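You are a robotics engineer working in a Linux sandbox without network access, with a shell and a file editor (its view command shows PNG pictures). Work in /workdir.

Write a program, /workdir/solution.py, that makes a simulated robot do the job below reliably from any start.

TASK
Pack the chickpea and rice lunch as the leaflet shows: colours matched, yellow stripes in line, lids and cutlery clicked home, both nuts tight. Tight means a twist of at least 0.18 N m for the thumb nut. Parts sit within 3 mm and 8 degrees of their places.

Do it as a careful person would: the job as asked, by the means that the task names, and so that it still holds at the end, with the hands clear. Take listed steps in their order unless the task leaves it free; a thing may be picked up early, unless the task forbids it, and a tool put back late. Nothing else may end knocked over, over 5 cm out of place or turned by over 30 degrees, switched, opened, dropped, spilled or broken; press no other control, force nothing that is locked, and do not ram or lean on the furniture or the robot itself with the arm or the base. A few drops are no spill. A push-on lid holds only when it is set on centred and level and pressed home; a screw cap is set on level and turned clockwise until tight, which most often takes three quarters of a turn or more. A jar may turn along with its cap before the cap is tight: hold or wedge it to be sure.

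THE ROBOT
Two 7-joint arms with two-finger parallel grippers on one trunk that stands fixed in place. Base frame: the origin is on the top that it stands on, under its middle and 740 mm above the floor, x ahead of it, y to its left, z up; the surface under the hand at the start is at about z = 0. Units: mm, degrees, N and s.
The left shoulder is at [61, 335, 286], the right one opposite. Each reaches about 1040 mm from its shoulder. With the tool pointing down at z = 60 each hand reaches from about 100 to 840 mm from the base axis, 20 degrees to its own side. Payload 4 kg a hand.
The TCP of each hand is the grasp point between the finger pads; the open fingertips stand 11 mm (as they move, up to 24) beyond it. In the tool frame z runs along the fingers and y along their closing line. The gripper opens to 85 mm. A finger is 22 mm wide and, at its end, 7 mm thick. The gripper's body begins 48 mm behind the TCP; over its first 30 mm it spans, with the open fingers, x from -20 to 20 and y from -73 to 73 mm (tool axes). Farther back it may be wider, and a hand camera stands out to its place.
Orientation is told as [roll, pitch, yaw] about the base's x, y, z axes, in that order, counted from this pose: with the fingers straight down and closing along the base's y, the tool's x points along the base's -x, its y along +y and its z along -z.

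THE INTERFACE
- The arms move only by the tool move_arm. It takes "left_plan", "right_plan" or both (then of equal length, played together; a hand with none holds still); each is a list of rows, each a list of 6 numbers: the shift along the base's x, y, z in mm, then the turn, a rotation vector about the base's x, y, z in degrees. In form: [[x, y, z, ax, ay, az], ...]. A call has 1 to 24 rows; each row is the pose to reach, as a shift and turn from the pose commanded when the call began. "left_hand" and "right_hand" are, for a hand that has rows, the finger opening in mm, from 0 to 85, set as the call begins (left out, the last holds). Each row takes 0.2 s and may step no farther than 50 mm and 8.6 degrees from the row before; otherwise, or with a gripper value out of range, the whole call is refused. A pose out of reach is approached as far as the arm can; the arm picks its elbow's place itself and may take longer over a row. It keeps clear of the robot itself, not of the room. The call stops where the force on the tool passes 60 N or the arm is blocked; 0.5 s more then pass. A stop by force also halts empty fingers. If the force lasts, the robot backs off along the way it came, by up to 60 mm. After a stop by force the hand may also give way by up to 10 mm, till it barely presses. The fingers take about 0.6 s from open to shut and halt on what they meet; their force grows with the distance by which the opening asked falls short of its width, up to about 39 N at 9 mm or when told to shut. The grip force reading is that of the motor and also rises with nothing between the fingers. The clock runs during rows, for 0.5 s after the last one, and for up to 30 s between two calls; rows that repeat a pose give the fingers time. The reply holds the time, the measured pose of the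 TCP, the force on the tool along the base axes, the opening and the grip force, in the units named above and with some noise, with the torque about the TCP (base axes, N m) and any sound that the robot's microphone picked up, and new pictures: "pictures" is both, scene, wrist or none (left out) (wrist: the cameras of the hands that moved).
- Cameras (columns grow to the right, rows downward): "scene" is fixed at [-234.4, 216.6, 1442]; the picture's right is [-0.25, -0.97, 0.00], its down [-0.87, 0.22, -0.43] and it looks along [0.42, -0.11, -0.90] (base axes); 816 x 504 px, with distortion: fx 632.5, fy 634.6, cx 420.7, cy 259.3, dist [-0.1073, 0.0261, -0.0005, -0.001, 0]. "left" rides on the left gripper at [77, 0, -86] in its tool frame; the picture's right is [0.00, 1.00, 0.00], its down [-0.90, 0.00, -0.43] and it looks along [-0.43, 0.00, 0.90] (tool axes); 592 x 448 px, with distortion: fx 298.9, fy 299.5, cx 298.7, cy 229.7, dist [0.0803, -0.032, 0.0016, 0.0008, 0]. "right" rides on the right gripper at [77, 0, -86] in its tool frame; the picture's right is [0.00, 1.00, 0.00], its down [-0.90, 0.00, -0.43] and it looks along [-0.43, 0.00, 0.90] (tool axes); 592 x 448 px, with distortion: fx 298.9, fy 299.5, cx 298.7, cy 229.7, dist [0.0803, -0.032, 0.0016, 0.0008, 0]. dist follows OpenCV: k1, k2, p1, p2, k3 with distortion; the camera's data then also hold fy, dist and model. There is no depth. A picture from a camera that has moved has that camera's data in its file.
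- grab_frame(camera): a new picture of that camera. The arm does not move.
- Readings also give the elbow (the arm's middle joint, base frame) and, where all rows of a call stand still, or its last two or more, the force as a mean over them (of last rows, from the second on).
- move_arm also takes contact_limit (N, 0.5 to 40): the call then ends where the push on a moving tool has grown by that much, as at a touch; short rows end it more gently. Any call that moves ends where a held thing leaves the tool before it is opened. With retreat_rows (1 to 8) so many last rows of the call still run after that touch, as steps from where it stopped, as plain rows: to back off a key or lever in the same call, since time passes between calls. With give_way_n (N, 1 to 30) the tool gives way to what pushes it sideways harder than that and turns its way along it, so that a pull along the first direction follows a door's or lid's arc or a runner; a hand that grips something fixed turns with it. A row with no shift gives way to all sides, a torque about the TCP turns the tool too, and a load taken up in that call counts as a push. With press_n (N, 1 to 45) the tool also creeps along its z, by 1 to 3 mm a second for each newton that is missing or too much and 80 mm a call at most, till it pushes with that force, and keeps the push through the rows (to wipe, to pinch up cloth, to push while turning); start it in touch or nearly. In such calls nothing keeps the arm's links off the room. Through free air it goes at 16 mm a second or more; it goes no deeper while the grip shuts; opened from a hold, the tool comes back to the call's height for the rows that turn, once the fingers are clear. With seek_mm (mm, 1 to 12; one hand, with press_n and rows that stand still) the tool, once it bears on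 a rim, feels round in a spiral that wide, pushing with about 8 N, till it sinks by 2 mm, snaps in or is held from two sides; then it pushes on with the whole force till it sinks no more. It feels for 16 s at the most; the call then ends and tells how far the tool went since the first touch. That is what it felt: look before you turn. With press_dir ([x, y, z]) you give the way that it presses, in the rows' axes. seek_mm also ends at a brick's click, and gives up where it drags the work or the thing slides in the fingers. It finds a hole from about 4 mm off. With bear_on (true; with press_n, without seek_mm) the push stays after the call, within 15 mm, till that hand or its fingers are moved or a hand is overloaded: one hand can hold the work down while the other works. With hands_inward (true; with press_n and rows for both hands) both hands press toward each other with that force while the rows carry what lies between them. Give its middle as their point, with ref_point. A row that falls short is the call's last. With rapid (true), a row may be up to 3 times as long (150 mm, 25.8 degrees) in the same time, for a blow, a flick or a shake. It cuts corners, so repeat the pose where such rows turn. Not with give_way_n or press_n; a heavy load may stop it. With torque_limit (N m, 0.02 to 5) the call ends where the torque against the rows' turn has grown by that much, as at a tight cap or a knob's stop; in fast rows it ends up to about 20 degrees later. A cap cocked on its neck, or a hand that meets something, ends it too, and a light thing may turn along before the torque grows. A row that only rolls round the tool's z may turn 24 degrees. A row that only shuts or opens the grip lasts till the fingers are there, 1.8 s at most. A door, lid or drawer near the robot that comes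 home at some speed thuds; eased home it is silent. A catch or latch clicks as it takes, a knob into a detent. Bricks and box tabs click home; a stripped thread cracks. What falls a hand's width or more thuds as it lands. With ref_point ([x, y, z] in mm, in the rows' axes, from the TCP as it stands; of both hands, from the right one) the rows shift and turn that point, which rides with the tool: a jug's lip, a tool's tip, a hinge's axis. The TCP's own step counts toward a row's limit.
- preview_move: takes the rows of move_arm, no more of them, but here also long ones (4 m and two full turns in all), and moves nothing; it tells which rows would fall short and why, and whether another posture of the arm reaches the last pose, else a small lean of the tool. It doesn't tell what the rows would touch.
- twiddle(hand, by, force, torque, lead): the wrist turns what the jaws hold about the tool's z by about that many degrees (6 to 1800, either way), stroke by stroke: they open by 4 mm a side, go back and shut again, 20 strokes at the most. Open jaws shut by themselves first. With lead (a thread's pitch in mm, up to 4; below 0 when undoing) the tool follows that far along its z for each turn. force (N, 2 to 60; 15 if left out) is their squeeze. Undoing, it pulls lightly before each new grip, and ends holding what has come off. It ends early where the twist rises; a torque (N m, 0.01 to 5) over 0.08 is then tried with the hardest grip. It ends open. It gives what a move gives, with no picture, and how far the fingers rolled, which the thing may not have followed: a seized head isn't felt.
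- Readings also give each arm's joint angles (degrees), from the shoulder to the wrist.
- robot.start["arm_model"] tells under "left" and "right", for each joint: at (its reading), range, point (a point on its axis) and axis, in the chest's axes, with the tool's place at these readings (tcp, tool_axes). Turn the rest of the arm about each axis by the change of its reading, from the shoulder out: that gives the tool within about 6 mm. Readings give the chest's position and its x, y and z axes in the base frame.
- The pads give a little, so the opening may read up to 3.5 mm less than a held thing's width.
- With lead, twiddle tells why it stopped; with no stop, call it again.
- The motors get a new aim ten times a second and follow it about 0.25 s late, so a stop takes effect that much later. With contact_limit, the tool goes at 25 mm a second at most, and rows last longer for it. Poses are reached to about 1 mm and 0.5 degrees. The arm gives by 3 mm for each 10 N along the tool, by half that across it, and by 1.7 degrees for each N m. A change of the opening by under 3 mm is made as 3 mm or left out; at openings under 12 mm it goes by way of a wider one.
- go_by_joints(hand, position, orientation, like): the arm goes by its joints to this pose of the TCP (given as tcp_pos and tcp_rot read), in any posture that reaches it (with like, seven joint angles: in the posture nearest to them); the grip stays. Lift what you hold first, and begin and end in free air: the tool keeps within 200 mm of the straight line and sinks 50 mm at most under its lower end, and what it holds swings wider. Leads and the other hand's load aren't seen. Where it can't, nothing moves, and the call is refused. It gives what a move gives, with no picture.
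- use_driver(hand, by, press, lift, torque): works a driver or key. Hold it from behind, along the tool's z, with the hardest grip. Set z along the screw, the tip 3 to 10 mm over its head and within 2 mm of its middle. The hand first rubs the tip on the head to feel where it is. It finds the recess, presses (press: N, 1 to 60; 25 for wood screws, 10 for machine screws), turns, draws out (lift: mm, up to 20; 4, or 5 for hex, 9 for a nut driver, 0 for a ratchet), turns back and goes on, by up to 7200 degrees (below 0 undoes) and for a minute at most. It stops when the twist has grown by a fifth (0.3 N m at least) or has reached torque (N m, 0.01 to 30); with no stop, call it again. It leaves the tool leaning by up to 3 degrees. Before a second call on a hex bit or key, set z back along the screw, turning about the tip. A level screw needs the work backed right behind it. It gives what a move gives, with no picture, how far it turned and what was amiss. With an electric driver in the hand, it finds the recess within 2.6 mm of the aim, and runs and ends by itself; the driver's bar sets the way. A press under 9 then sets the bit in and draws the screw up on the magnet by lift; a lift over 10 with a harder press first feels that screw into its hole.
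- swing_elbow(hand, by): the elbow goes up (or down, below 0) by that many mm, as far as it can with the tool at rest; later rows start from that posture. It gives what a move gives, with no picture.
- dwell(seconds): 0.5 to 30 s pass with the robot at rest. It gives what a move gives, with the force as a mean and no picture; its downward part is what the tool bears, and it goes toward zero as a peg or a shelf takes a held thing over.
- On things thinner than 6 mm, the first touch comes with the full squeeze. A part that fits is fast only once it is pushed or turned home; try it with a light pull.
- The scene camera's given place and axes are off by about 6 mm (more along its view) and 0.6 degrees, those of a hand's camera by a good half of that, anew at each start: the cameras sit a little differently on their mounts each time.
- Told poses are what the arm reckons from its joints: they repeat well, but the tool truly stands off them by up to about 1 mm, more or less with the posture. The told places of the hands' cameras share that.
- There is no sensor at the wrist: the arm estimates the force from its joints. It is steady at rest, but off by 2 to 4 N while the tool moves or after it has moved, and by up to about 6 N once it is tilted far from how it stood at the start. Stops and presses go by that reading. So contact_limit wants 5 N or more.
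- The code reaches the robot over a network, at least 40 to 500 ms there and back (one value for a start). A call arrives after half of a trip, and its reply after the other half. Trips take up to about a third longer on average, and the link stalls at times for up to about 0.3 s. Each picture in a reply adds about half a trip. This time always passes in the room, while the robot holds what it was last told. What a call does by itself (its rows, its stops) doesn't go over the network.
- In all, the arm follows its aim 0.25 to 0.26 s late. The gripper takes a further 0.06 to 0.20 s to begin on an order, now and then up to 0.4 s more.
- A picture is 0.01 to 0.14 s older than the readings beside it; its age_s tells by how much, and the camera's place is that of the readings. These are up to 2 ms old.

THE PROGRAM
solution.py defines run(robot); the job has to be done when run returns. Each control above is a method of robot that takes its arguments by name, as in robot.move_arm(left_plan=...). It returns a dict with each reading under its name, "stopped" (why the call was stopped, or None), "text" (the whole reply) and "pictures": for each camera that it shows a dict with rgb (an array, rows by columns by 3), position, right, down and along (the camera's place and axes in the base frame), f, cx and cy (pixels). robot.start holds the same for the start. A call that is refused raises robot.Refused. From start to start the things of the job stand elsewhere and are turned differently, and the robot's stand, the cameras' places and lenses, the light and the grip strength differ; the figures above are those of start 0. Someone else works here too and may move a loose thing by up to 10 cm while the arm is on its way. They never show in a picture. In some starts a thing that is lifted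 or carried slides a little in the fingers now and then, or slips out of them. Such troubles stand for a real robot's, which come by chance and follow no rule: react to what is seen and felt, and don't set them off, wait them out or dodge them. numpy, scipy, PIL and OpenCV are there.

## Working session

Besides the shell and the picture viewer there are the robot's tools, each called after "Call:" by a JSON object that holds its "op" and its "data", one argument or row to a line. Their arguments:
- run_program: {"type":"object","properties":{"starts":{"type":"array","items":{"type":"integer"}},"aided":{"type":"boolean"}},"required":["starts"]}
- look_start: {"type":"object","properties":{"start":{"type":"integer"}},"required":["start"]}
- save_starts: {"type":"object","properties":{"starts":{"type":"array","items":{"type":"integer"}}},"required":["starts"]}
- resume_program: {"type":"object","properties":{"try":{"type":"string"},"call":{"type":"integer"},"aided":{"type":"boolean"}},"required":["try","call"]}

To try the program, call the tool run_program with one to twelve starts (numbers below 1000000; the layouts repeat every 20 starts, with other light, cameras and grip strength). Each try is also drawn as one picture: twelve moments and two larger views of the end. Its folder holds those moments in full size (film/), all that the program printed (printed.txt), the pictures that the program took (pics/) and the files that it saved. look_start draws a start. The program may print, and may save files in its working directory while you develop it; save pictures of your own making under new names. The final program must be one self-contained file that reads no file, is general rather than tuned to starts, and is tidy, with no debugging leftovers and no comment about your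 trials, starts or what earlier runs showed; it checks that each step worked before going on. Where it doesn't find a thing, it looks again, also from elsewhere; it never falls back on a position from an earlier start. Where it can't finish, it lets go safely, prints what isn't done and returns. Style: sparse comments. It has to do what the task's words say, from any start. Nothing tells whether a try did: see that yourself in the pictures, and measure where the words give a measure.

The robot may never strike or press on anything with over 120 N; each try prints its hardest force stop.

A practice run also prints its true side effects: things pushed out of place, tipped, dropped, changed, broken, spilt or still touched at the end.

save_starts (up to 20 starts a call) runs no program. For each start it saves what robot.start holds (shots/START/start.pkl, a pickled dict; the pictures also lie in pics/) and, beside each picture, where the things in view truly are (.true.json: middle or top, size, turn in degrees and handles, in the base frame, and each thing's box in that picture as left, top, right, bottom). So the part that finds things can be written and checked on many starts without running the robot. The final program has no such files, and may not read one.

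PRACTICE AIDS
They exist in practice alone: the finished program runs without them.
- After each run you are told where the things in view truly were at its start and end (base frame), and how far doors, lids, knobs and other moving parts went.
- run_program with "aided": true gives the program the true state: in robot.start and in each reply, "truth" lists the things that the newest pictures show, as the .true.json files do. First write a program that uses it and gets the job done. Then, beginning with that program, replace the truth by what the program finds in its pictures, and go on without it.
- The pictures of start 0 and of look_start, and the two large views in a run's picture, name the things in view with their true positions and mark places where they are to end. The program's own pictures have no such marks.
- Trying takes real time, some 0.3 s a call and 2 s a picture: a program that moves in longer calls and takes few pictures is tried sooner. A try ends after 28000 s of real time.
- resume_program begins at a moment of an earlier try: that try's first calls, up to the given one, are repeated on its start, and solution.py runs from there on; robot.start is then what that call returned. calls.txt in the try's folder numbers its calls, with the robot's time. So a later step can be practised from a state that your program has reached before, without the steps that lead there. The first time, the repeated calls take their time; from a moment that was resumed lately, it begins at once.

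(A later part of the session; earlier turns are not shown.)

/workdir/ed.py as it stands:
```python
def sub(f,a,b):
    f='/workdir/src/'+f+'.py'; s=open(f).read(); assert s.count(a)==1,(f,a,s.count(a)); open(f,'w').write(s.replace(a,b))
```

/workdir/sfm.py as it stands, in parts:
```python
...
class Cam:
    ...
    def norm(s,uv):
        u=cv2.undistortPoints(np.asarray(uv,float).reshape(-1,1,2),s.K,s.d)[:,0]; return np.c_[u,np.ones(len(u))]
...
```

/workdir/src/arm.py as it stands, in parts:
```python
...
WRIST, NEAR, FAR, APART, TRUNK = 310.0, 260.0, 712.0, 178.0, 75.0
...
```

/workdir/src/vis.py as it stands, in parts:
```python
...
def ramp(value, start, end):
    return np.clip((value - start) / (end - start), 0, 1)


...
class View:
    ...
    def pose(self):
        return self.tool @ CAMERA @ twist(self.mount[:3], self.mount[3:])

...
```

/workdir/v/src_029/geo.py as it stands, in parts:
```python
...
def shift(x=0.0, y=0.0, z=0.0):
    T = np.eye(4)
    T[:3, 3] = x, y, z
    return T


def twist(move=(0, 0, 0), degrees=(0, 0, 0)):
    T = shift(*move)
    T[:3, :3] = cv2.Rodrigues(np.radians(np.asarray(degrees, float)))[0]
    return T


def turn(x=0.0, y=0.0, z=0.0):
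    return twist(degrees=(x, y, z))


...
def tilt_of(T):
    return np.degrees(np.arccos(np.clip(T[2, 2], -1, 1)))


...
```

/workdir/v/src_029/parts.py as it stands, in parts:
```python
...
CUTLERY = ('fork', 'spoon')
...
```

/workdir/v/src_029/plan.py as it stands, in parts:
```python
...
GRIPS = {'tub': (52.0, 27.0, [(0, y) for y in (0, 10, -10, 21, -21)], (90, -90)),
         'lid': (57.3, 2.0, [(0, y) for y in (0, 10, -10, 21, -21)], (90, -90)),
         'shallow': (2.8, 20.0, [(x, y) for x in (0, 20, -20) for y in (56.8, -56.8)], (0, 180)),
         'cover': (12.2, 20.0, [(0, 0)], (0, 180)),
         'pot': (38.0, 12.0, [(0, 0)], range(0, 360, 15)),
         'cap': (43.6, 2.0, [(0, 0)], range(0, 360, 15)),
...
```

```bash
cd /workdir && cat src/job.py
```

```text
# ---------------------------------------------------------------- the job

STEPS = (('tub',), ('lid',), ('shallow',), ('pot',), ('cap',), ('cover',), ('nut',), CUTLERY)
SNAPS = ('lid', 'cap', *CUTLERY)
FIXED, FIRM, SLIDING = [0.01] * 6, (2, 0.5, 0.05, 0.05, 0.05, 1), (3, 0.5, 3, 0.05, 4, 1)
TIGHT = 0.35
REGRIP = 8.0
HOPS = [(0, 0)] + [(r * np.cos(a), r * np.sin(a)) for r, count in ((1.2, 6), (2.4, 10))
                   for a in np.arange(count) * 2 * np.pi / count]
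Choice = namedtuple('Choice', 'cost part hand grip skew seat', defaults=[None] * 4)


class Packer(Looker):
    def __init__(self, robot):
        super().__init__(robot)
        self.failures, self.knocks = [], 0
        self.unheard, self.doubts = [], []
        self.rod_views = []
        self.set_aside, self.missed = False, None

    # ---- choosing grips and places

    def cost(self, hand, part, pose, opening):
        """How bad it is to have the hand there; infinite where it would touch or has failed twice."""
        failed = sum(ramp(max(distance(pose, at), angle(pose, at)), 30, 10)
                     for h, p, at in self.failures if h is hand and p is part)
        least = min(self.room(raised(pose, up), opening, part) for up in (0, 25, 50))
        return np.inf if least < 1.5 or failed > 1.9 else 2 * ramp(least, 6, 1.5) + 0.3 * ramp(least, 20, 6) + 1.5 * failed

    def setting(self, hand, part, hold, known=None):
        """The cheapest seat for a part that is held like this."""
        known = {} if known is None else known
        best = (np.inf, None)
        for seat in self.seats(part):
            pose = seat.pose @ inv(hold)
            key = (hand.side, *np.round(pose[:3, :3].ravel(), 2), *np.round(pose[:2, 3]))
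            if key not in known:
                known[key] = hand.strain(pose) + 0.5 * hand.strain(raised(pose, 90))
                if part.kind == 'nut' and tilt_of(pose @ DOWN) > 3:
                    known[key] = np.inf
                if known[key] < np.inf:
                    known[key] += self.cost(hand, part, pose, GRIPS[part.kind][0] + 6)
            best = min(best, (known[key] + angle(pose, hand.aim) / 1500 * (hand.load is part), seat), key=lambda b: b[0])
        return best

    def choose(self, part, hands):
        """The cheapest hand and grip, with the seat that they reach, if any. A skew grip reaches none."""
        width, offers = GRIPS[part.kind][0], []
        for skew, hand, (cost, grip) in product([np.eye(4), *skews(part)], hands, grips(part)):
            pose = part.pose @ skew @ grip
            cost += hand.strain(pose) + 0.5 * (hand.strain(raised(pose, 60)) == np.inf) + 0.2 * (hand is not self.busy)
            offers.append((cost + (REGRIP + tilt_of(skew) / 8) * (tilt_of(skew) > 1), hand, grip, skew))
        best, known = Choice(np.inf, part), {}
        for cost, hand, grip, skew in sorted(offers, key=lambda offer: offer[0]):
            if cost >= best.cost:
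                break
            lift = max(0, 1.5 - self.headroom(part.pose @ skew @ grip, width))
            grip, seat = raised(grip, min(lift, 2)), None
            cost += lift / 3 + self.cost(hand, part, part.pose @ skew @ grip, width + 12)
            if cost < best.cost and tilt_of(skew) < 1:
                extra, seat = self.setting(hand, part, inv(grip), known)
                cost += min(extra, REGRIP)
            if cost < best.cost:
                best = Choice(cost, part, hand, grip, skew, seat)
        return best

    def clearing(self, hand):
        """A free spot on the mat where the load can be put down and taken anew, or else the place it came from."""
        part, chart = hand.load, self.ground.chart
        free = self.ground.mat.copy()
        for other in self.standing():
            free &= ~chart.footprint(other, other.pose, LEEWAY * (self.box_moved and other in self.packed))
        space = CELL * cv2.distanceTransform(np.uint8(free), cv2.DIST_L2, 5)
        points = np.vstack([part.skin[::4] * share for share in (1, 0.6, 0.2)])
        onward = [min((h.ease(seat.pose) for seat in self.seats(part)), default=0) for h in self.hands]
        offers = []
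        for x, y, yaw in product(range(230, 560, 25), range(-300, 600, 25), range(0, 360, 30)):
            place = shift(x, y, MAT) @ turn(z=yaw)
            room, pose = space[chart.cells(apply(place, points))].min(), place @ inv(hand.hold)
            if room > 10:
                again = min(h.ease(pose) + cost for h, cost in zip(self.hands, onward))
                offers.append((hand.strain(pose) + min(again, REGRIP) + 2 * ramp(room, 70, 10)
                               + distance(place, self.deep.pose) / 500 + distance(pose, hand.aim) / 1000, place))
        for cost, place in sorted(offers, key=lambda offer: offer[0]):
            if cost + self.cost(hand, part, place @ inv(hand.hold), GRIPS[part.kind][0] + 12) < np.inf:
                return place
        return part.last

    @contextmanager
    def attempt(self, hand, part, pose):
        """Counts any trouble against this pose of the hand."""
        try:
            yield
        except Trouble:
            self.failures.append((hand, part, pose))
            raise

    # ---- taking

    def fetch(self, parts):
        """Goes for the easiest of the parts; tells whether a hand can get at any."""
        cost, part, hand, grip, skew, seat = min((self.choose(p, self.hands) for p in parts), key=lambda c: c.cost)
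        if cost == np.inf:
            return False
        note('=====', part.name, cost, hand.side, grip, tilt_of(skew), seat is not None)
        with self.attempt(hand, part, part.pose @ skew @ grip):
            self.rod_views = []
            if seat and part.colour == 'teal':
                over = tool(*self.deep.pose[:2, 3], ROD_TOP, yaw_of(seat.pose @ grip))
                self.rod_views = [self.travel(hand, self.viewpoint(hand, over, 110, -15), 85, look=True)]
            self.inspect(hand, part, skew @ grip)
        choice = self.choose(part, [hand])
        if choice.hand:
            with self.attempt(hand, part, part.pose @ choice.skew @ choice.grip):
                self.grasp(hand, part, choice.grip, choice.skew)
        return True

    def make_room(self, part):
        """Takes a neighbour away from a part that no hand can get at, or else has the part looked at anew."""
        self.failures = []
        near = [p for p in self.standing(part) if p not in self.packed
                and distance(p.pose, part.pose) < p.radius + part.radius + 30]
        note('make room', part.name, [p.name for p in near])
        if near and self.fetch(near):
            self.set_aside = True
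        else:
            part.lose(part.pose)

    def inspect(self, hand, part, grip):
        """Measures the part from two near views on the way down to it."""
        views = [self.travel(hand, self.viewpoint(hand, part.pose @ grip, 110, 45), 85, look=True)]
        obstacles = self.obstacles(part, part.pose)
        part.pose, support = fit(part, views, part.pose, (8, 8, 1, 1, 1, 8), (8, 4, 2), obstacles)
        if support > 0.3:
            views.append(self.travel(hand, self.viewpoint(hand, part.pose @ grip, 60, -10), look=True))
            part.pose, support = self.measure(part, views, obstacles)
        if support < 0.45:
            part.lose(part.pose)
            raise Trouble(f'the {part.name} is not where it was')

    def grasp(self, hand, part, grip, skew):
        width, pose = GRIPS[part.kind][0], part.pose @ skew @ grip
        self.travel(hand, raised(pose, 60), width + 14)
        hand.way(hand.from_polar(np.r_[450, -25 * hand.sign, 200, hand.polar(pose)[3], 0, 0, 0]), lambda at: at[2, 3] > 150)
        if not hand.reaches([hand.aim, pose]):
            raise Trouble(f'the {hand.side} arm cannot get down to the {part.name}')
        hand.go(raised(pose, 25))
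        # A low part that the last grip missed is taken with the fingertips down on the ground.
        lowest = raised(pose, -5 * (part is self.missed and part.height < 15))
        stopped = hand.play(paced([hand.aim, lowest], 6) + [lowest], look=True, contact_limit=8)
        if stopped and hand.pose[2, 3] > pose[2, 3] + 5.5:
            note('met', pose, hand.pose, hand.read('force'), hand.view() and '')
            part.lose(part.pose)
            raise Trouble(f'the fingers met something at the {part.name}')
        seen, support = fit(part, [hand.view()], part.pose, (2, 2, 0.05, 0.05, 0.05, 2), (5, 3, 1.5),
                            self.obstacles(part, pose))
        note('before', inv(part.pose) @ seen, support, bool(stopped), distance(hand.pose, pose))
        if support < 0.3 and tilt_of(skew) < 1 or distance(seen, part.pose) > 4:
            part.lose(part.pose)
            raise Trouble(f'the {part.name} is not between the fingers')
        hand.play([raised(hand.aim, 1.5 if stopped else 0)] * 3, 0, look=True)
        note('grip', part.name, hand.read('finger_gap'), hand.read('grip_force'), hand.read('force'))
        if not max(width / 2, width - 4) < hand.read('finger_gap') < width + 4:
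            hand.play([hand.aim] * 2, min(width + 14, 85))
            part.lose(part.pose)
            self.missed = part
            raise Trouble(f'the grip missed the {part.name}')
        off = inv(hand.pose) @ part.pose @ skew @ grip
        hand.load, hand.hold = part, twist(off[:3, 3] * (1, 0, 1), rotvec(off) * (0, 1, 0)) @ inv(grip)
        part.lose(part.pose)
        hand.hold = hand.fit_load(hand.view(), FIRM, (3, 1.5, 1))[0]
        note('held', (hand.hold @ grip)[:3, 3])
        askew = hand.read('finger_gap') > width + 1.2 or tilt_of(part.last if part.kind == 'nut' else skew) > 1
        self.set_aside, self.missed = askew or part is self.missed, None
        if hand.feel(raised(hand.aim, 25), 18, 4):
            self.release(hand)
            raise Trouble(f'the {part.name} is caught')

    def check_hold(self, hand, view):
        """Follows a load that has slid in the fingers; tells whether it is still held well enough."""
        _, still = hand.fit_load(view, FIXED, (1,))
        firm, support = hand.fit_load(view, FIRM, (2, 1, 1))
        free, best = max((hand.fit_load(view, SLIDING, (4, 2, 1, 1), sunk) for sunk in (0, -3, 3, 7)), key=lambda f: f[1])
        note('hold', still, firm[:3, 3] - hand.hold[:3, 3], support, free[:3, 3] - hand.hold[:3, 3], angle(free, hand.hold), best)
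        slid = still < 0.5 * best or still < 0.15
        if slid or hand.load.period and best > support + 0.12:
            hand.hold = free
        elif support > still + 0.08:
            hand.hold = firm
        view.load = [(solid, view.tool @ hand.hold) for solid in hand.load.solids]
        self.set_aside |= slid
        return not self.set_aside

    # ---- setting

    def release(self, hand):
        part, hand.load = hand.load, None
        part.pose = hand.pose @ hand.hold
        hand.play([hand.aim] * 2, GRIPS[part.kind][0] + 7)
        hand.go(raised(hand.aim, 30), step=15)

    def put_down(self, hand):
        part = hand.load
        pose = self.clearing(hand) @ inv(hand.hold)
        note('put down', part.name, pose)
        with self.attempt(hand, part, pose):
            self.travel(hand, raised(pose, 60))
            hand.go(raised(pose, 15), step=20)
            hand.feel(raised(pose, -12), 6)
        self.release(hand)
        part.pose = levelled(part.pose, MAT)

    def set_back(self, hand):
        hand.feel(raised(hand.aim, -5 - (hand.pose @ hand.hold)[2, 3]), 6, 4)
        self.release(hand)

    def outlook(self, hand, seat):
        """A pose over the seat from which the camera sees it past the load."""
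        view, offers = copy.copy(hand.seen), []
        for x, y in ((0, 0), (-35, 0), (-60, 0), (15, 30), (15, -30), (15, 70), (15, -70)):
            with suppress(Trouble):
                view.tool = self.viewpoint(hand, seat.pose @ inv(hand.hold) @ shift(x, y), seat.entry + 20)
                view.load = [(solid, view.tool @ hand.hold) for solid in hand.load.solids]
                near = apply(seat.host.pose, seat.guide.skin)
                near = near[np.linalg.norm(near - seat.pose[:3, 3], axis=1) < hand.load.radius + 30]
                merit = np.sqrt(np.mean(view.within(view.project(near)) & ~view.hidden(near, ())))
                merit += np.sqrt(shown(view, self.deep, self.deep.pose, ())) - np.hypot(x, y) / 400
                offers.append((merit, view.tool))
        if not offers:
            raise Trouble('there is no room over the box')
        return max(offers, key=lambda offer: offer[0])[1]

    def deliver(self, hand):
        part = hand.load
        seat = self.setting(hand, part, hand.hold)[1]
        if seat is None or self.box_moved or self.set_aside:
            return self.put_down(hand)
        with self.attempt(hand, part, seat.pose @ inv(hand.hold)):
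            views = [self.travel(hand, self.outlook(hand, seat), look=True)]
            if not self.check_hold(hand, views[0]) or self.setting(hand, part, hand.hold)[1] is None:
                return self.put_down(hand)
            self.box_moved = not self.measure_box(views)
            if self.box_moved:
                raise Trouble('the box is not where it was')
            views.append(self.travel(hand, raised(seat.pose, seat.entry + 8) @ inv(hand.hold), look=True))
            if not self.check_hold(hand, views[1]):
                return self.put_down(hand)
            self.measure_box(views)
            self.measure_seat(self.rod_views + views, seat)
            self.lower(hand, seat)
        if part.kind == 'nut':
            return self.run_down(hand, seat)
        home = part.kind not in SNAPS or self.press(hand)
        self.release(hand)
        self.check_seat(hand, part, seat)
        if not home:
            self.unheard.append(part)
            if self.unheard.count(part) < 3:
                self.packed.remove(part)
                raise Trouble(f'the {part.name} did not click home')
            self.doubts.append(f'the {part.name} was not heard to click home')

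    def lower(self, hand, seat):
        """Lets the load down into its seat, and feels round for the way in where it stands on an edge."""
        kind = hand.load.kind
        rest = {'lid': 4.5, 'cap': 4.5, 'fork': 6, 'spoon': 6, 'nut': 8}.get(kind, 3)

        def height():
            return (inv(seat.pose) @ hand.pose @ hand.hold)[2, 3]

        for x, y in HOPS:
            goal = shift(x, y) @ seat.pose @ inv(hand.hold)
            above = raised(goal, seat.entry + 2.5)
            hand.follow([hand.aim, raised(hand.aim, max(0, above[2, 3] - hand.aim[2, 3])), above], step=8)
            if not hand.feel(raised(goal, max(seat.entry - 5, 0)), 6, 1) and seat.entry > 20:
                hand.feel(raised(goal, 5), 8, 4)
            note('  hop', x, y, inv(seat.pose) @ hand.pose @ hand.hold, hand.read('force'))
            if height() < seat.entry - 2.5 and not hand.heard:
                hand.feel(raised(goal, -8), 7, 1.5)
                note('  down', inv(seat.pose) @ hand.pose @ hand.hold, hand.read('force'))
            if height() < rest or hand.heard:
                return
        self.set_aside = True
        hand.go(raised(hand.aim, seat.entry + 10 - height()), step=8)
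        raise Trouble(f'the {hand.load.name} does not go into its place')

    def press(self, hand):
        """Presses the load home, harder each time; tells whether it was heard to snap."""
        for force in (14, 24, 34):
            if hand.heard:
                break
            hand.feel(raised(hand.aim, -force - 6), force)
            note('  press', force, hand.pose @ hand.hold, hand.heard)
        return hand.heard

    def check_seat(self, hand, part, seat):
        """Counts the part as packed once a picture shows it in its place."""
        part.pose = seat.pose
        over = tool(*seat.pose[:3, 3], yaw_of(hand.aim))
        for up, back in ((100, 0), (140, 40)):
            view = self.travel(hand, self.viewpoint(hand, over, up, back), 85, look=True)
            self.packed.append(part)
            self.measure_box([view])
            self.packed.pop()
            pose, support = fit(part, [view], seat.pose, SEATED, (3, 1.5, 1), self.obstacles(part, seat.pose))
            note('RESULT', part.name, inv(seat.pose) @ pose, support)
            if support > 0.4 and distance(pose, seat.pose) < 3:
                part.pose = pose
                self.packed.append(part)
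                return
        part.lose(seat.pose)
        raise Trouble(f'the {part.name} is not seen in its place')

    # ---- the nuts

    def upright(self, hand, nut, roll):
        """The hand over a rod, with its fingertips just above the cover's ear."""
        x, y = nut.pose[:2, 3]
        z = MAT + DEEP + SHALLOW + EAR + 5 + fingertip(GRIPS['nut'][0])
        return tool(x, y, z, hand.polar(tool(x, y, z, 0))[1] + roll)

    def roll_to(self, hand, nut, roll):
        hand.roll(hand.wound() - roll)
        hand.go(self.upright(hand, nut, roll), step=5)

    def run_down(self, hand, seat):
        """Spins a nut most of the way down. Tightened alone, it would lever the cover off the other rod."""
        nut, width = hand.load, GRIPS['nut'][0]
        hand.load, nut.pose = None, shift(*(hand.pose @ hand.hold)[:2, 3], seat.pose[2, 3] + 2)
        left = 4.5 * 360
        for _ in range(12):
            start = hand.wound()
            hand.roll(np.clip(start - 75, 5, left), torque_limit=0.5)
            left -= start - hand.wound()
            note('    turned', left, hand.read('force'), hand.read('moment'), hand.pose, hand.read('joint angles'))
            hand.play([hand.aim], width + 9)
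            if left < 20:
                break
            self.roll_to(hand, nut, 285)
            hand.play([hand.aim], 0)
            if abs(hand.read('finger_gap') - width) > 3.5:
                hand.play([hand.aim], width + 14)
                hand.go(raised(hand.aim, 40), step=15)
                nut.lose(nut.pose)
                raise Trouble('the nut has come off its rod')
        self.packed.append(nut)
        hand.go(raised(hand.aim, 40), width + 12, step=15)

    def tighten(self, nut):
        """Twists a nut tight; tells how far the fingers rolled until then."""
        width = GRIPS['nut'][0]
        if self.box_moved:
            self.find_box()
        hand = min(self.hands, key=lambda h: h.ease(nut.pose) + 0.3 * (h is not self.busy))
        view = self.travel(hand, self.viewpoint(hand, self.upright(hand, nut, 240), 55, 10), 85, look=True)
        self.box_moved = not self.measure_box([view])
        ear = self.deep.pose @ shift(np.sign(apply(inv(self.deep.pose), nut.pose[:3, 3])[0]) * ROD)
        guess = shift(*ear[:2, 3], nut.pose[2, 3])
        nut.pose, support = fit(nut, [view], guess, (0.7, 0.7, 3, 0.01, 0.01, 0.01), (4, 2, 1))
        note('nut', guess, nut.pose, support)
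        if self.box_moved or support < 0.35:
            nut.pose = guess
            raise Trouble('the nut is not seen on its rod')
        pose = self.upright(hand, nut, 240)
        hand.go(raised(pose, 25), width + 14)
        stopped, turned = hand.play(paced([hand.aim, pose], 6), contact_limit=8), 0.0
        while not stopped and turned < 8 * 360:
            self.roll_to(hand, nut, 240)
            hand.take(self.robot.twiddle(hand=hand.side, by=180, torque=TIGHT, lead=1.0), moved=True)
            stopped, turned = hand.reply['stopped'], turned + max(hand.reply['fingers rolled'], 1)
            note('  twiddle', hand.reply['fingers rolled'], hand.reply['strokes'], stopped, hand.pose, hand.wound(), hand.read('joint angles'), hand.read('moment'))
        hand.play([hand.aim], width + 14)
        hand.go(raised(hand.aim, 40), step=15)
        if 'torque asked' not in (stopped or ''):
            raise Trouble('the nut did not get tight')
        return turned

    def tighten_both(self):
        """Tightens the nuts in turn until one is found still tight after the other."""
        nuts, tight = self.packed[:-3:-1], 0
        for k in range(8):
            try:
                turned = self.tighten(nuts[k % 2])
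                note('===== tighten', turned)
                tight += 1
                if tight > 2 and turned < 60:
                    return
            except (Trouble, self.robot.Refused) as trouble:
                self.report(trouble)
                tight = 0
        if tight < 2:
            self.doubts.append('the nuts are not both tight')

    # ---- the steps

    def report(self, trouble):
        note('TROUBLE', trouble)
        self.knocks += isinstance(trouble, Blocked)
        if self.knocks > 3:
            raise trouble
        print(f'{trouble}; trying again')

    def install(self, parts):
        """Packs one of these parts."""
        for _ in range(32):
            try:
                if self.busy.load:
                    self.deliver(self.busy)
                elif self.box_moved:
                    self.find_box()
                elif lost := [p for p in parts if p.pose is None]:
                    self.locate(lost[0])
                elif not self.fetch(parts):
                    self.make_room(parts[0])
            except (Trouble, self.robot.Refused) as trouble:
                self.report(trouble)
            if self.packed[-1] in parts:
                return
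        raise Trouble(f'the {parts[0].name} could not be packed')

    def pack(self):
        self.take_stock()
        for kinds in STEPS:
            while parts := [p for p in self.loose() if p.kind in kinds]:
                self.install(parts)
            if kinds == ('nut',):
                self.tighten_both()

    def finish(self):
        """Puts down what is still held and takes the hand away."""
        hand = self.busy
        for way in (self.put_down, self.set_back, self.release):
            if hand and hand.load:
                with suppress(Trouble, self.robot.Refused):
                    way(hand)
        if hand:
            with suppress(Trouble, self.robot.Refused):
                self.travel(hand, hand.park)


def run(robot):
    packer = Packer(robot)
    try:
        packer.pack()
    except Exception as trouble:
        print(f'Giving up: {trouble}.')
    packer.finish()
    undone = [f'the {part.name} is not packed' for part in packer.loose()] + packer.doubts
    print('Not done: ' + '; '.join(undone) + '.' if undone else 'The lunch is packed.')
```

```bash
cd /workdir && cat synth.py t35.py build.py src/x_log.py ed.py sm.sh
```

```text
from lib import *
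import lib, sys
from scipy.spatial import cKDTree
from multiprocessing import Pool
OBS={}
for st in range(20):
    F=pickle.load(open(f'v/found{st}.pkl','rb')); deep=F[0][1]
    frame=shift(*deep[:2,3])@turn(z=wrap(yaw_of(deep)+90,180))
    for k,(n,p) in zip(kit(),F): OBS.setdefault(k.name if k.kind in('tub','lid') else k.kind,[]).append(inv(frame)@p)
def rest(part,pose,level):
    pts=np.vstack([apply(s.at,np.c_[s.points*f,np.full(len(s.points),s.low)]) for s in part.solids if not s.hole for f in (1,.8,.6,.4,.2)])
    c=np.r_[0,0,part.height/2]
    if len(set(level(apply(pose,pts))))==1: return levelled(pose,level(apply(pose,pts))[0])
    best=None
    for ax in ('x','y'):
        for a in sorted(np.arange(-24,24.1,1),key=abs):
            P=shift(*pose[:2,3])@turn(**{ax:a})@turn(z=yaw_of(pose)); w=apply(P,pts); P[2,3]=(level(w)-w[:,2]).max()
            h=apply(P,c)[2]
            if best is None or h<best[0]-1e-6: best=(h,P)
    return best[1]
def layout(seed,X=None):
    r=np.random.default_rng(seed)
    X=X or r.choice([423,473,473,473]); Y=r.choice([60,110,160,160,160,210]); D=shift(X+r.normal(0,3),Y+r.normal(0,8))
    G=Ground.__new__(Ground); G.chart=c=Chart([]); dx,dy=D[:2,3]
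    foot,left,right=dx+93,dy-5,dy-433
    G.leaflet=[(Solid([(foot,0),(foot+200,0),(foot+200,290),(foot+90,290)],-left,-right,at=turn(x=90)),np.eye(4))]
    G.behind=(c.x>foot)&(c.y<left+.5*(c.x-foot))
    on=(c.x>dx-284)&(c.x<dx+190)&(abs(c.y-dy)<436); G.bare=~on; G.mat=on&~G.behind
    K=kit(); P=[shift(dx,dy,MAT)@turn(z=-90+180*(r.random()<.15)+r.normal(0,.7))]; pts=[apply(P[0],K[0].skin)[:,:2]]
    for k in K[1:]:
        O=OBS[k.name if k.kind in('tub','lid') else k.kind]; xy=np.array([o[:2,3] for o in O])
        for t in range(2000):
            o=O[r.integers(len(O))]; q=np.clip(o[:2,3]+r.normal(0,12+t/20,2),xy.min(0)-8,xy.max(0)+8)
            yaw=yaw_of(o)+r.normal(0,10)+180*r.integers(2) if k.kind=='cover' or r.random()<.3 else r.uniform(0,360)
            p=D@shift(*q,MAT)@turn(z=yaw); w=apply(p,k.skin)[:,:2]
            if (w[:,0]>foot-5)[w[:,1]<left+5].any() or min(np.hypot(*(w-(60,s*332)).T).min() for s in(1,-1))<62: continue
            T=cKDTree(w); hull=cv2.convexHull(np.float32(w))
            if all(T.query(a)[0].min()>13 and cv2.pointPolygonTest(hull,tuple(map(float,a.mean(0))),0)<0 and cv2.pointPolygonTest(cv2.convexHull(np.float32(a)),tuple(map(float,w.mean(0))),0)<0 for a in pts): break
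        else: return layout(seed+100000,X)
        P.append(rest(k,p,G.level)); pts.append(w)
    return G,P
class R:
    start=pickle.load(open('shots/0/start.pkl','rb'))
    class Refused(Exception): pass
class FakeHand(Hand):
    gap=85
    def read(s,n):
        if n=='joint angles': return [0]*7
        if n=='finger_gap': return GRIPS[s.load.kind][0] if s.load else s.gap
        return super().read(n)
    def wound(s): return s.polar(s.aim)[3]
    def raise_elbow(s): pass
    def reaches(s,path):
        s.job.paths.append((s.side,path)); return True
    def play(s,poses,opening=None,look=False,**o):
        if opening is not None: s.gap=opening
        s.aim=s.pose=poses[-1]; s.heard=False
    def follow(s,path,opening=None,look=False,step=42.):
        if opening is not None: s.gap=opening
        J=s.job
        for p in paced(path,step)[::2]:
            d=J.room(p,s.read('finger_gap'),s.load or J.target)
            if d<1:
                import inspect
                sk=apply(p,hand_skin(round(s.read('finger_gap')))); fx=[k for k,(so,at) in enumerate(J.fixtures) if so.clearance(at,sk).min()<1]
                who=min((q for q in J.standing(s.load or J.target)),key=lambda q:min(so.clearance(q.pose,sk).min() for so in q.solids)).name
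                ph=[f.function for f in inspect.stack()[1:4]]
                J.log.append(f'HIT {J.target.name}/{fx or who} {ph} {s.side} {d:.0f} {np.round(p[:3,3]).astype(int)} y{yaw_of(p):.0f} t{180-tilt_of(p):.0f}'); break
        s.aim=s.pose=path[-1]
        if look: return s.view()
    def view(s):
        s.seen=copy.copy(VIEW); s.seen.tool=s.pose; s.seen.gap=int(s.read('finger_gap')); s.seen.load=[]; return s.seen
VIEW=View(R.start['pictures']['left'],(0,0,0),85,np.zeros(6),np.zeros(3))
class Dry(Packer):
    def __init__(s,seed,X=None):
        super().__init__(R); s.hands=[FakeHand(R,'left'),FakeHand(R,'right')]; s.log=[]; s.paths=[]; s.target=s.deep
        for h in s.hands: h.job=s; h.aim=h.pose=h.park
        s.ground,P=layout(seed,X); s.fixtures+=s.ground.leaflet
        for p,q in zip(s.parts,P): p.pose=q
        s.first=P
    def take_stock(s):
        for hand,part in ((s.hands[1],s.cover),(s.hands[0],s.deep)): s.look_round(hand,part.pose,((320,196),(230,136),(140,196),(50,136)))
    def inspect(s,hand,part,grip):
        s.target=part
        for up,back in ((110,45),(60,-10)):
            v=s.travel(hand,s.viewpoint(hand,part.pose@grip,up,back),85,look=True)
        sh=shown(v,part,part.pose,s.obstacles(part,part.pose))
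        if sh<.3: s.log.append(f'unseen {part.name} {sh:.2f}')
    def grasp(s,hand,part,grip,skew):
        width,pose=GRIPS[part.kind][0],part.pose@skew@grip
        s.travel(hand,raised(pose,60),width+14); hand.go(raised(pose,25)); hand.play([pose]); hand.reaches([raised(pose,60),pose])
        hand.load,hand.hold=part,inv(grip); part.lose(part.pose)
        s.set_aside=tilt_of(part.last if part.kind=='nut' else skew)>1; hand.play([raised(pose,25)])
    def put_down(s,hand):
        s.log.append(f'down {hand.load.name}'); part=hand.load; pose=s.clearing(hand)@inv(hand.hold)
        with s.attempt(hand,part,pose): s.travel(hand,raised(pose,60)); hand.play([pose])
        s.release(hand); part.pose=levelled(part.pose,MAT)
    def check_hold(s,h,v): return True
    def measure_box(s,v): return True
    def measure_seat(s,*a): pass
    def lower(s,hand,seat): hand.play([seat.pose@inv(hand.hold)])
    def press(s,h): return True
    def run_down(s,hand,seat):
        nut=hand.load; hand.load,nut.pose=None,seat.pose; s.packed.append(nut); hand.play([raised(hand.aim,40)])
    def tighten_both(s): pass
    def check_seat(s,hand,part,seat):
        part.pose=seat.pose; s.travel(hand,s.viewpoint(hand,tool(*seat.pose[:3,3],yaw_of(hand.aim)),100,0),85); s.packed.append(part)
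    def make_room(s,part):
        s.log.append(f'ROOM {part.name}{np.round(part.pose[:2,3]).astype(int)}t{tilt_of(part.pose):.0f}'); super().make_room(part)
    def locate(s,part): part.pose=part.last
    def report(s,t): s.log.append('T:'+str(t))
def one(a):
    t0=time.time(); J=Dry(*a)
    try: J.pack(); ok='ok'
    except Trouble as t: ok='FAIL '+str(t)
    L=[l for k,l in enumerate(J.log) if l not in J.log[:k]]
    return a[0],ok,np.round(J.first[0][:2,3]).astype(int),len(J.log),L,time.time()-t0
if __name__=='__main__':
    a,b=map(int,sys.argv[1:3]); X=int(sys.argv[3]) if len(sys.argv)>3 else None
    for seed,ok,d,n,L,t in Pool(2).imap(one,[(k,X) for k in range(a,b)]): print(seed,ok,d,n,f'{t:.0f}s','; '.join(L)[:400],flush=True)
from synth import *
def cached(seed,X):
    f=f'v/lay/{seed}_{X}.pkl'
    if os.path.exists(f): return pickle.load(open(f,'rb'))
    G,P=layout(seed,X); pickle.dump(P,open(f,'wb')); return P
def ground(P):
    G=Ground.__new__(Ground); G.chart=c=CH; dx,dy=P[0][:2,3]; foot,left,right=dx+93,dy-5,dy-433
    G.leaflet=[(Solid([(foot,0),(foot+200,0),(foot+200,290),(foot+90,290)],-left,-right,at=turn(x=90)),np.eye(4))]
    G.behind=(c.x>foot)&(c.y<left+.5*(c.x-foot)); on=(c.x>dx-284)&(c.x<dx+190)&(abs(c.y-dy)<436); G.bare=~on; G.mat=on&~G.behind
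    return G
CH=Chart([]); J=Packer(R); J.setting=lambda *a:(0,None); FX=J.fixtures[:2]
def quick(a):
    P=cached(*a); J.ground=ground(P); J.fixtures=FX+J.ground.leaflet; J.packed=[J.deep]; out=[]
    for p in J.parts: p.pose=None
    J.deep.pose=P[0]; box=cKDTree(apply(P[0],J.deep.skin)[:,:2])
    for kinds in STEPS:
        for part,pose in zip(J.parts,P):
            if part.kind not in kinds: continue
            w=apply(pose,part.skin)[:,:2]; sh=[np.hypot(*(pose[:2,3]-(61,335*s))) for s in (1,-1)]
            if min(sh)<200 or box.query(w)[0].min()<62 or min(sh)>600 or w[:,0].max()>P[0][0,3]+60 or pose[0,3]<150:
                part.pose=pose; c=J.choose(part,J.hands)
                out.append((a[0],part.name,c.cost,np.round(pose[:2,3]).astype(int),round(yaw_of(pose)),round(tilt_of(pose)),np.round(P[0][:2,3]).astype(int),c.hand and (c.hand.side[0],round(180-tilt_of(c.grip)),round(tilt_of(c.skew)))))
            part.pose=J.seats(part)[0].pose; J.packed.append(part)
    return out
if __name__=='__main__':
    os.makedirs('v/lay',exist_ok=True)
    a,b=map(int,sys.argv[1:3]); X=int(sys.argv[3]) if len(sys.argv)>3 else None
    rows=[r for o in Pool(2).imap(quick,[(k,X) for k in range(a,b)]) for r in o]
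    bad=[r for r in rows if r[2]==np.inf]
    for r in bad: print(*r[:2],*r[3:7])
    print(len({r[0] for r in bad}),'of',b-a,'layouts infeasible;',len(rows),'checked; cost>8:',sum(8<r[2]<np.inf for r in rows),'cost>14:',sum(14<r[2]<np.inf for r in rows))
    pickle.dump(rows,open('v/quick.pkl','wb'))
import sys,os,re
ORDER=['head','geo','parts','vis','find','arm','plan','look','job']
def source(extra=()):
    return '\n\n'.join(open(f'/workdir/src/{n}.py').read() for n in list(ORDER)+list(extra) if os.path.exists(f'/workdir/src/{n}.py'))
if __name__=='__main__':
    s=source(sys.argv[1:])
    if not sys.argv[1:]: s=re.sub(r'(?m)^ *note\(.*\n','',s)
    compile(s,'solution.py','exec')
    open('/workdir/solution.py','w').write(s)
import pickle, re, traceback
_LOG = open('log.txt', 'w'); _VIEWS = []
def _f(w):
    if isinstance(w, np.ndarray) and w.shape == (4, 4):
        r = rotvec(w @ DOWN if w[2, 2] < 0 else w)
        return '[%.1f %.1f %.1f y%.1f t%.1f]' % (*w[:3, 3], yaw_of(w), min(tilt_of(w), 180 - tilt_of(w)))
    if isinstance(w, np.ndarray): return '(' + ' '.join('%.2f' % v for v in w.ravel()) + ')'
    if isinstance(w, (float, np.floating)): return '%.2f' % w
    return str(w)
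def note(*words):
    print(' '.join(_f(w) for w in words), file=_LOG, flush=True)
class Spy:
    def __init__(s, robot): s.r = robot; s.start = robot.start; s.Refused = robot.Refused; s.n = 0; s.calls = open('replies.txt', 'w')
    def __getattr__(s, name):
        f = getattr(s.r, name)
        def call(**k):
            s.n += 1; r = f(**k)
            o = {a: b for a, b in k.items() if not a.endswith('_plan')}
            print(s.n, name, o, '=>', r.get('text'), file=s.calls, flush=True)
            m = re.findall(r'(?im)^.*(?:sound|heard|click|thud|crack).*$', r.get('text', ''))
            if (r.get('stopped') and 'as much as was asked' not in r['stopped']) or m: note('  call', s.n, name, str(r.get('stopped'))[:110], [x[-120:] for x in m])
            s.last = r
            return r
        return call
_view = Hand.view
def _logged_view(self):
    v = _view(self)
    ok, jpg = cv2.imencode('.png', self.reply['pictures'][self.side]['rgb'])
    pic = dict(self.reply['pictures'][self.side], rgb=jpg)
    _VIEWS.append(dict(side=self.side, pic=pic, tcp=self.pose[:3, 3].copy(), gap=self.read('finger_gap'), mount=self.mount.copy(), mat=v.mat, call=self.robot.n,
                       load=self.load and self.load.name, hold=self.hold, parts=[(p.name, p.pose, p in _JOB[0].packed) for p in _JOB[0].parts] if _JOB else None))
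    note('  view', len(_VIEWS) - 1, 'call', self.robot.n, self.side, self.pose, self.pose[:3, 3] - self.aim[:3, 3], [round(j) for j in self.read('joint angles')])
    return v
Hand.view = _logged_view
_JOB = []
def _finish():
    pickle.dump(_VIEWS, open('views.pkl', 'wb'))
_run = run
_Packer = Packer
class Packer(_Packer):
    def __init__(s, robot):
        super().__init__(robot); _JOB.append(s)
def print(*a, **k):
    import builtins
    if 'file' in k: builtins.print(*a, **k)
    elif 'trying again' not in a[0]:
        if 'Giving up' in a[0]: note(traceback.format_exc())
        builtins.print(str(a[0])[:150])
def run(robot):
    import time; t0 = time.process_time()
    try: _run(Spy(robot))
    except Exception:
        note(traceback.format_exc()); print('CRASH', traceback.format_exc()[-300:])
    note('cpu', time.process_time() - t0)
    _finish()
def sub(f,a,b):
    f='/workdir/src/'+f+'.py'; s=open(f).read(); assert s.count(a)==1,(f,a,s.count(a)); open(f,'w').write(s.replace(a,b))
for d in runs/$1_*; do echo "## $d $(tail -1 $d/calls.txt | cut -d' ' -f1-3) $(grep -c '^  view' $d/log.txt) views, $(grep -c RESULT $d/log.txt) results, $(grep -c '^  hop' $d/log.txt) hops, $(grep ^cpu $d/log.txt)"; awk '/^=====/{c=$2" "$3} /TROUBLE|FAULT|^blocked|^met|make room|gone|put down|Error|find box|located|thud|crack|passed its|held thing/{print "   ["c"] "$0}' $d/log.txt | cut -c1-170 | head -${2:-14}; done
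```

```bash
cd /workdir && python3 build.py && rm -rf v/src_031 && cp -r src v/src_031 && python3 - <<'E'
from ed import sub
sub('plan',"""         'fork': (14.2, 1.8, [(-23, 0)], (0, 180)),
         'spoon': (14.2, 1.8, [(-23, 0)], (0, 180))}
""","""         **dict.fromkeys(CUTLERY, (14.2, 1.8, [(x, 0) for x in (-23, 0, -46, 10, -54)], (0, 180)))}
SIDE_LEANS = {'tub': (8, 15), 'lid': (6,), **dict.fromkeys(CUTLERY, (8, 15))}
""")
sub('plan','''    """Turns, in a leaning part's frame, that bring the hand nearer to upright than the part is."""
    _, height, spots, _ = GRIPS[part.kind]
    pivot, axis = shift(*spots[0], height + 4), np.cross((0, 0, 1), part.pose[2, :3])
    turns = {min(tilt_of(part.pose), most) for most in (12, 25)}
    return [pivot @ twist(degrees=by * axis / np.linalg.norm(axis)) @ inv(pivot) for by in turns if by > 5]
''','''    """Turns of a grip in the part's frame: towards upright where the part leans, or to the side of either finger."""
    _, height, spots, headings = GRIPS[part.kind]
    pivot, axis = shift(*spots[0], height + 4), np.cross((0, 0, 1), part.pose[2, :3])
    turns = [by * axis / np.linalg.norm(axis) for by in {min(tilt_of(part.pose), most) for most in (12, 25)} if by > 5]
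    turns += [sign * by * turn(z=headings[0])[:3, 0] for by in SIDE_LEANS.get(part.kind, ()) for sign in (1, -1)]
    return [pivot @ twist(degrees=by) @ inv(pivot) for by in turns]
''')
sub('arm',"WRIST, NEAR, FAR, APART, TRUNK = 310.0, 260.0, 712.0, 178.0, 75.0","WRIST, NEAR, FAR, APART, TRUNK = 310.0, 260.0, 712.0, 178.0, 0.0")
sub('arm',"2 * ramp(wrist[0], TRUNK + 50, TRUNK))","12 * ramp(wrist[0], TRUNK + 125, TRUNK) ** 2)")
E
cat t36.py; cat t34.py; cat t7.py; export OMP_NUM_THREADS=1 OPENBLAS_NUM_THREADS=1; sed -n 1,30p lib.py; time timeout 560 python3 t35.py 0 500
```

```text
from synth import *
import re,collections
H={s:Hand(R,s) for s in('left','right')}
D=[r for f in glob.glob('runs/*/reach.pkl') for r in pickle.load(open(f,'rb'))]
im=np.full((760,1500,3),255,np.uint8); why=collections.Counter()
for side,own,pose,path,text in D:
    h=H[side]; w=apply(pose,(0,0,-WRIST)); ok='short' not in text
    if not ok: why[own,re.sub(r'[\d.]+','#',text)[:230]]+=1
    c=(0,160,0) if ok else (0,0,255)
    y=w[1]*h.sign
    cv2.circle(im,(int(750-1.0*y),int(560-1.0*w[0])),3,c,-1 if h.strain(pose)<np.inf else 1)
for y in (335,-335): cv2.circle(im,(750-y,560-61),47,(0,0,0),1)
cv2.line(im,(0,560-75),(1500,560-75),(0,0,0),1)
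cv2.imwrite('v/a.png',im[50:700])
print(len(D))
for k,v in why.most_common(8): print(v,k)
from synth import *
def plot(J,name):
    im=np.full((520,1150,3),255,np.uint8); px=lambda w:np.int32(np.c_[700-.9*w[:,1],620-.9*w[:,0]-40])
    cols={'red':(0,0,220),'white':(150,150,150),'orange':(0,140,255),'blue':(220,0,0),'yellow':(0,210,210),'green':(0,160,0),'teal':(150,150,0),'black':(0,0,0)}
    for k,p in zip(J.parts,J.first):
        for s in k.solids[:2]: cv2.polylines(im,[px(apply(p@s.at,np.c_[s.outline,0*s.outline[:,0]]))],True,cols[k.colour],1)
    for y in (332,-332): cv2.circle(im,tuple(px(np.array([[60,y]]))[0].tolist()),47,(90,90,90),2)
    cv2.putText(im,name,(10,30),0,1,(0,0,0),2); return im[:,:]
ims=[plot(Dry(int(s)),s) for s in sys.argv[1:]]
while len(ims)%2: ims.append(0*ims[0]+255)
cv2.imwrite('v/a.png',cv2.resize(np.vstack([np.hstack(ims[k:k+2]) for k in range(0,len(ims),2)]),None,fx=.75,fy=.75,interpolation=cv2.INTER_AREA))
from lib import *
import sys
from multiprocessing import Pool
class R: 
    start=pickle.load(open('shots/0/start.pkl','rb'))
def one(st):
    V,M=surveyviews(st); J=Packer(R); J.ground=Ground(Chart(V)); J.fixtures+=J.ground.leaflet; t0=time.time()
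    for p,(n,pose) in zip(J.parts,pickle.load(open(f'v/found{st}.pkl','rb'))): p.pose=pose if tilt_of(pose)>5 else levelled(pose,MAT if pose[2,3]>1 else 0)
    out=[]
    for kinds in STEPS:
        while parts:=[p for p in J.loose() if p.kind in kinds]:
            cost,part,hand,grip,skew,seat=min((J.choose(p,J.hands) for p in parts),key=lambda c:c.cost)
            if cost>2.5: out.append(f"{part.name}:{cost:.1f}"+(f"{hand.side[0]}{180-tilt_of(grip):.0f}+{tilt_of(skew):.0f}" if hand else "")+f"{np.round(part.pose[:2,3]).astype(int)}")
            J.busy=hand; part.pose=(seat or J.seats(part)[0]).pose; J.packed.append(part)
    return f"{st} {time.time()-t0:.0f}s "+' '.join(out)
if __name__=='__main__':
    for r in Pool(4).imap(one,list(map(int,sys.argv[1:])) or range(20)): print(r,flush=True)
import build,os
def note(*a): pass
for _n in build.ORDER:
    _f=f'/workdir/src/{_n}.py'
    if os.path.exists(_f): exec(compile(open(_f).read(),_f,'exec'))
from tl import load,sheet
import pickle,time
np.set_printoptions(precision=2,suppress=True,linewidth=170)
def oldviews(L):
    M={'left':np.zeros(6),'right':np.zeros(6)}; out=[]
    for t,c,r in L:
        if t=='truth': continue
        p=r['pictures'][c]; A=np.stack([p['right'],p['down'],p['along']],1)@CAMERA[:3,:3].T
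        v=View(p,p['position']-A@CAMERA[:3,3],85,M[c],(.18,.32,4.8)); v.tag=t; v.side=c; out.append(v)
    return out,M
def draw(view,items,S=3,box=None,pad=25,hand=False):
    im=cv2.resize(view.rgb.astype(np.uint8),None,fx=S,fy=S,interpolation=cv2.INTER_CUBIC); U=[]
    for part,pose,obs in items:
        s=Sighting(view,part,pose,obs)
        if not s.expected: continue
        pl=inv(view.pose)@pose; s.search(pl,3); sup=s.support(pl); U.append(s.start)
        for u,k in zip(s.start,sup): cv2.circle(im,tuple(np.round(((u+.5)*S-.5)*8).astype(int)),10,(255*(1-k),255*k,255*(1-k)),-1,cv2.LINE_AA,3)
    if hand:
        for s in fingers(view.gap):
            u=view.project(apply(view.tool,s.skin(3))); cv2.polylines(im,[cv2.convexHull(np.round((u+.5)*S).astype(np.int32))],True,(0,255,255),1)
    if box is None and U and not hand:
        U=np.vstack(U); lo=np.maximum(U.min(0)-pad,0); hi=U.max(0)+pad; box=[*lo,*hi]
    if box is not None:
        b=(np.array(box)*S).astype(int); im=im[b[1]:b[3],b[0]:b[2]]
    return im
0 of 500 layouts infeasible; 3838 checked; cost>8: 30 cost>14: 14
real	7m3.037s
user	13m51.949s
sys	0m0.812s
```

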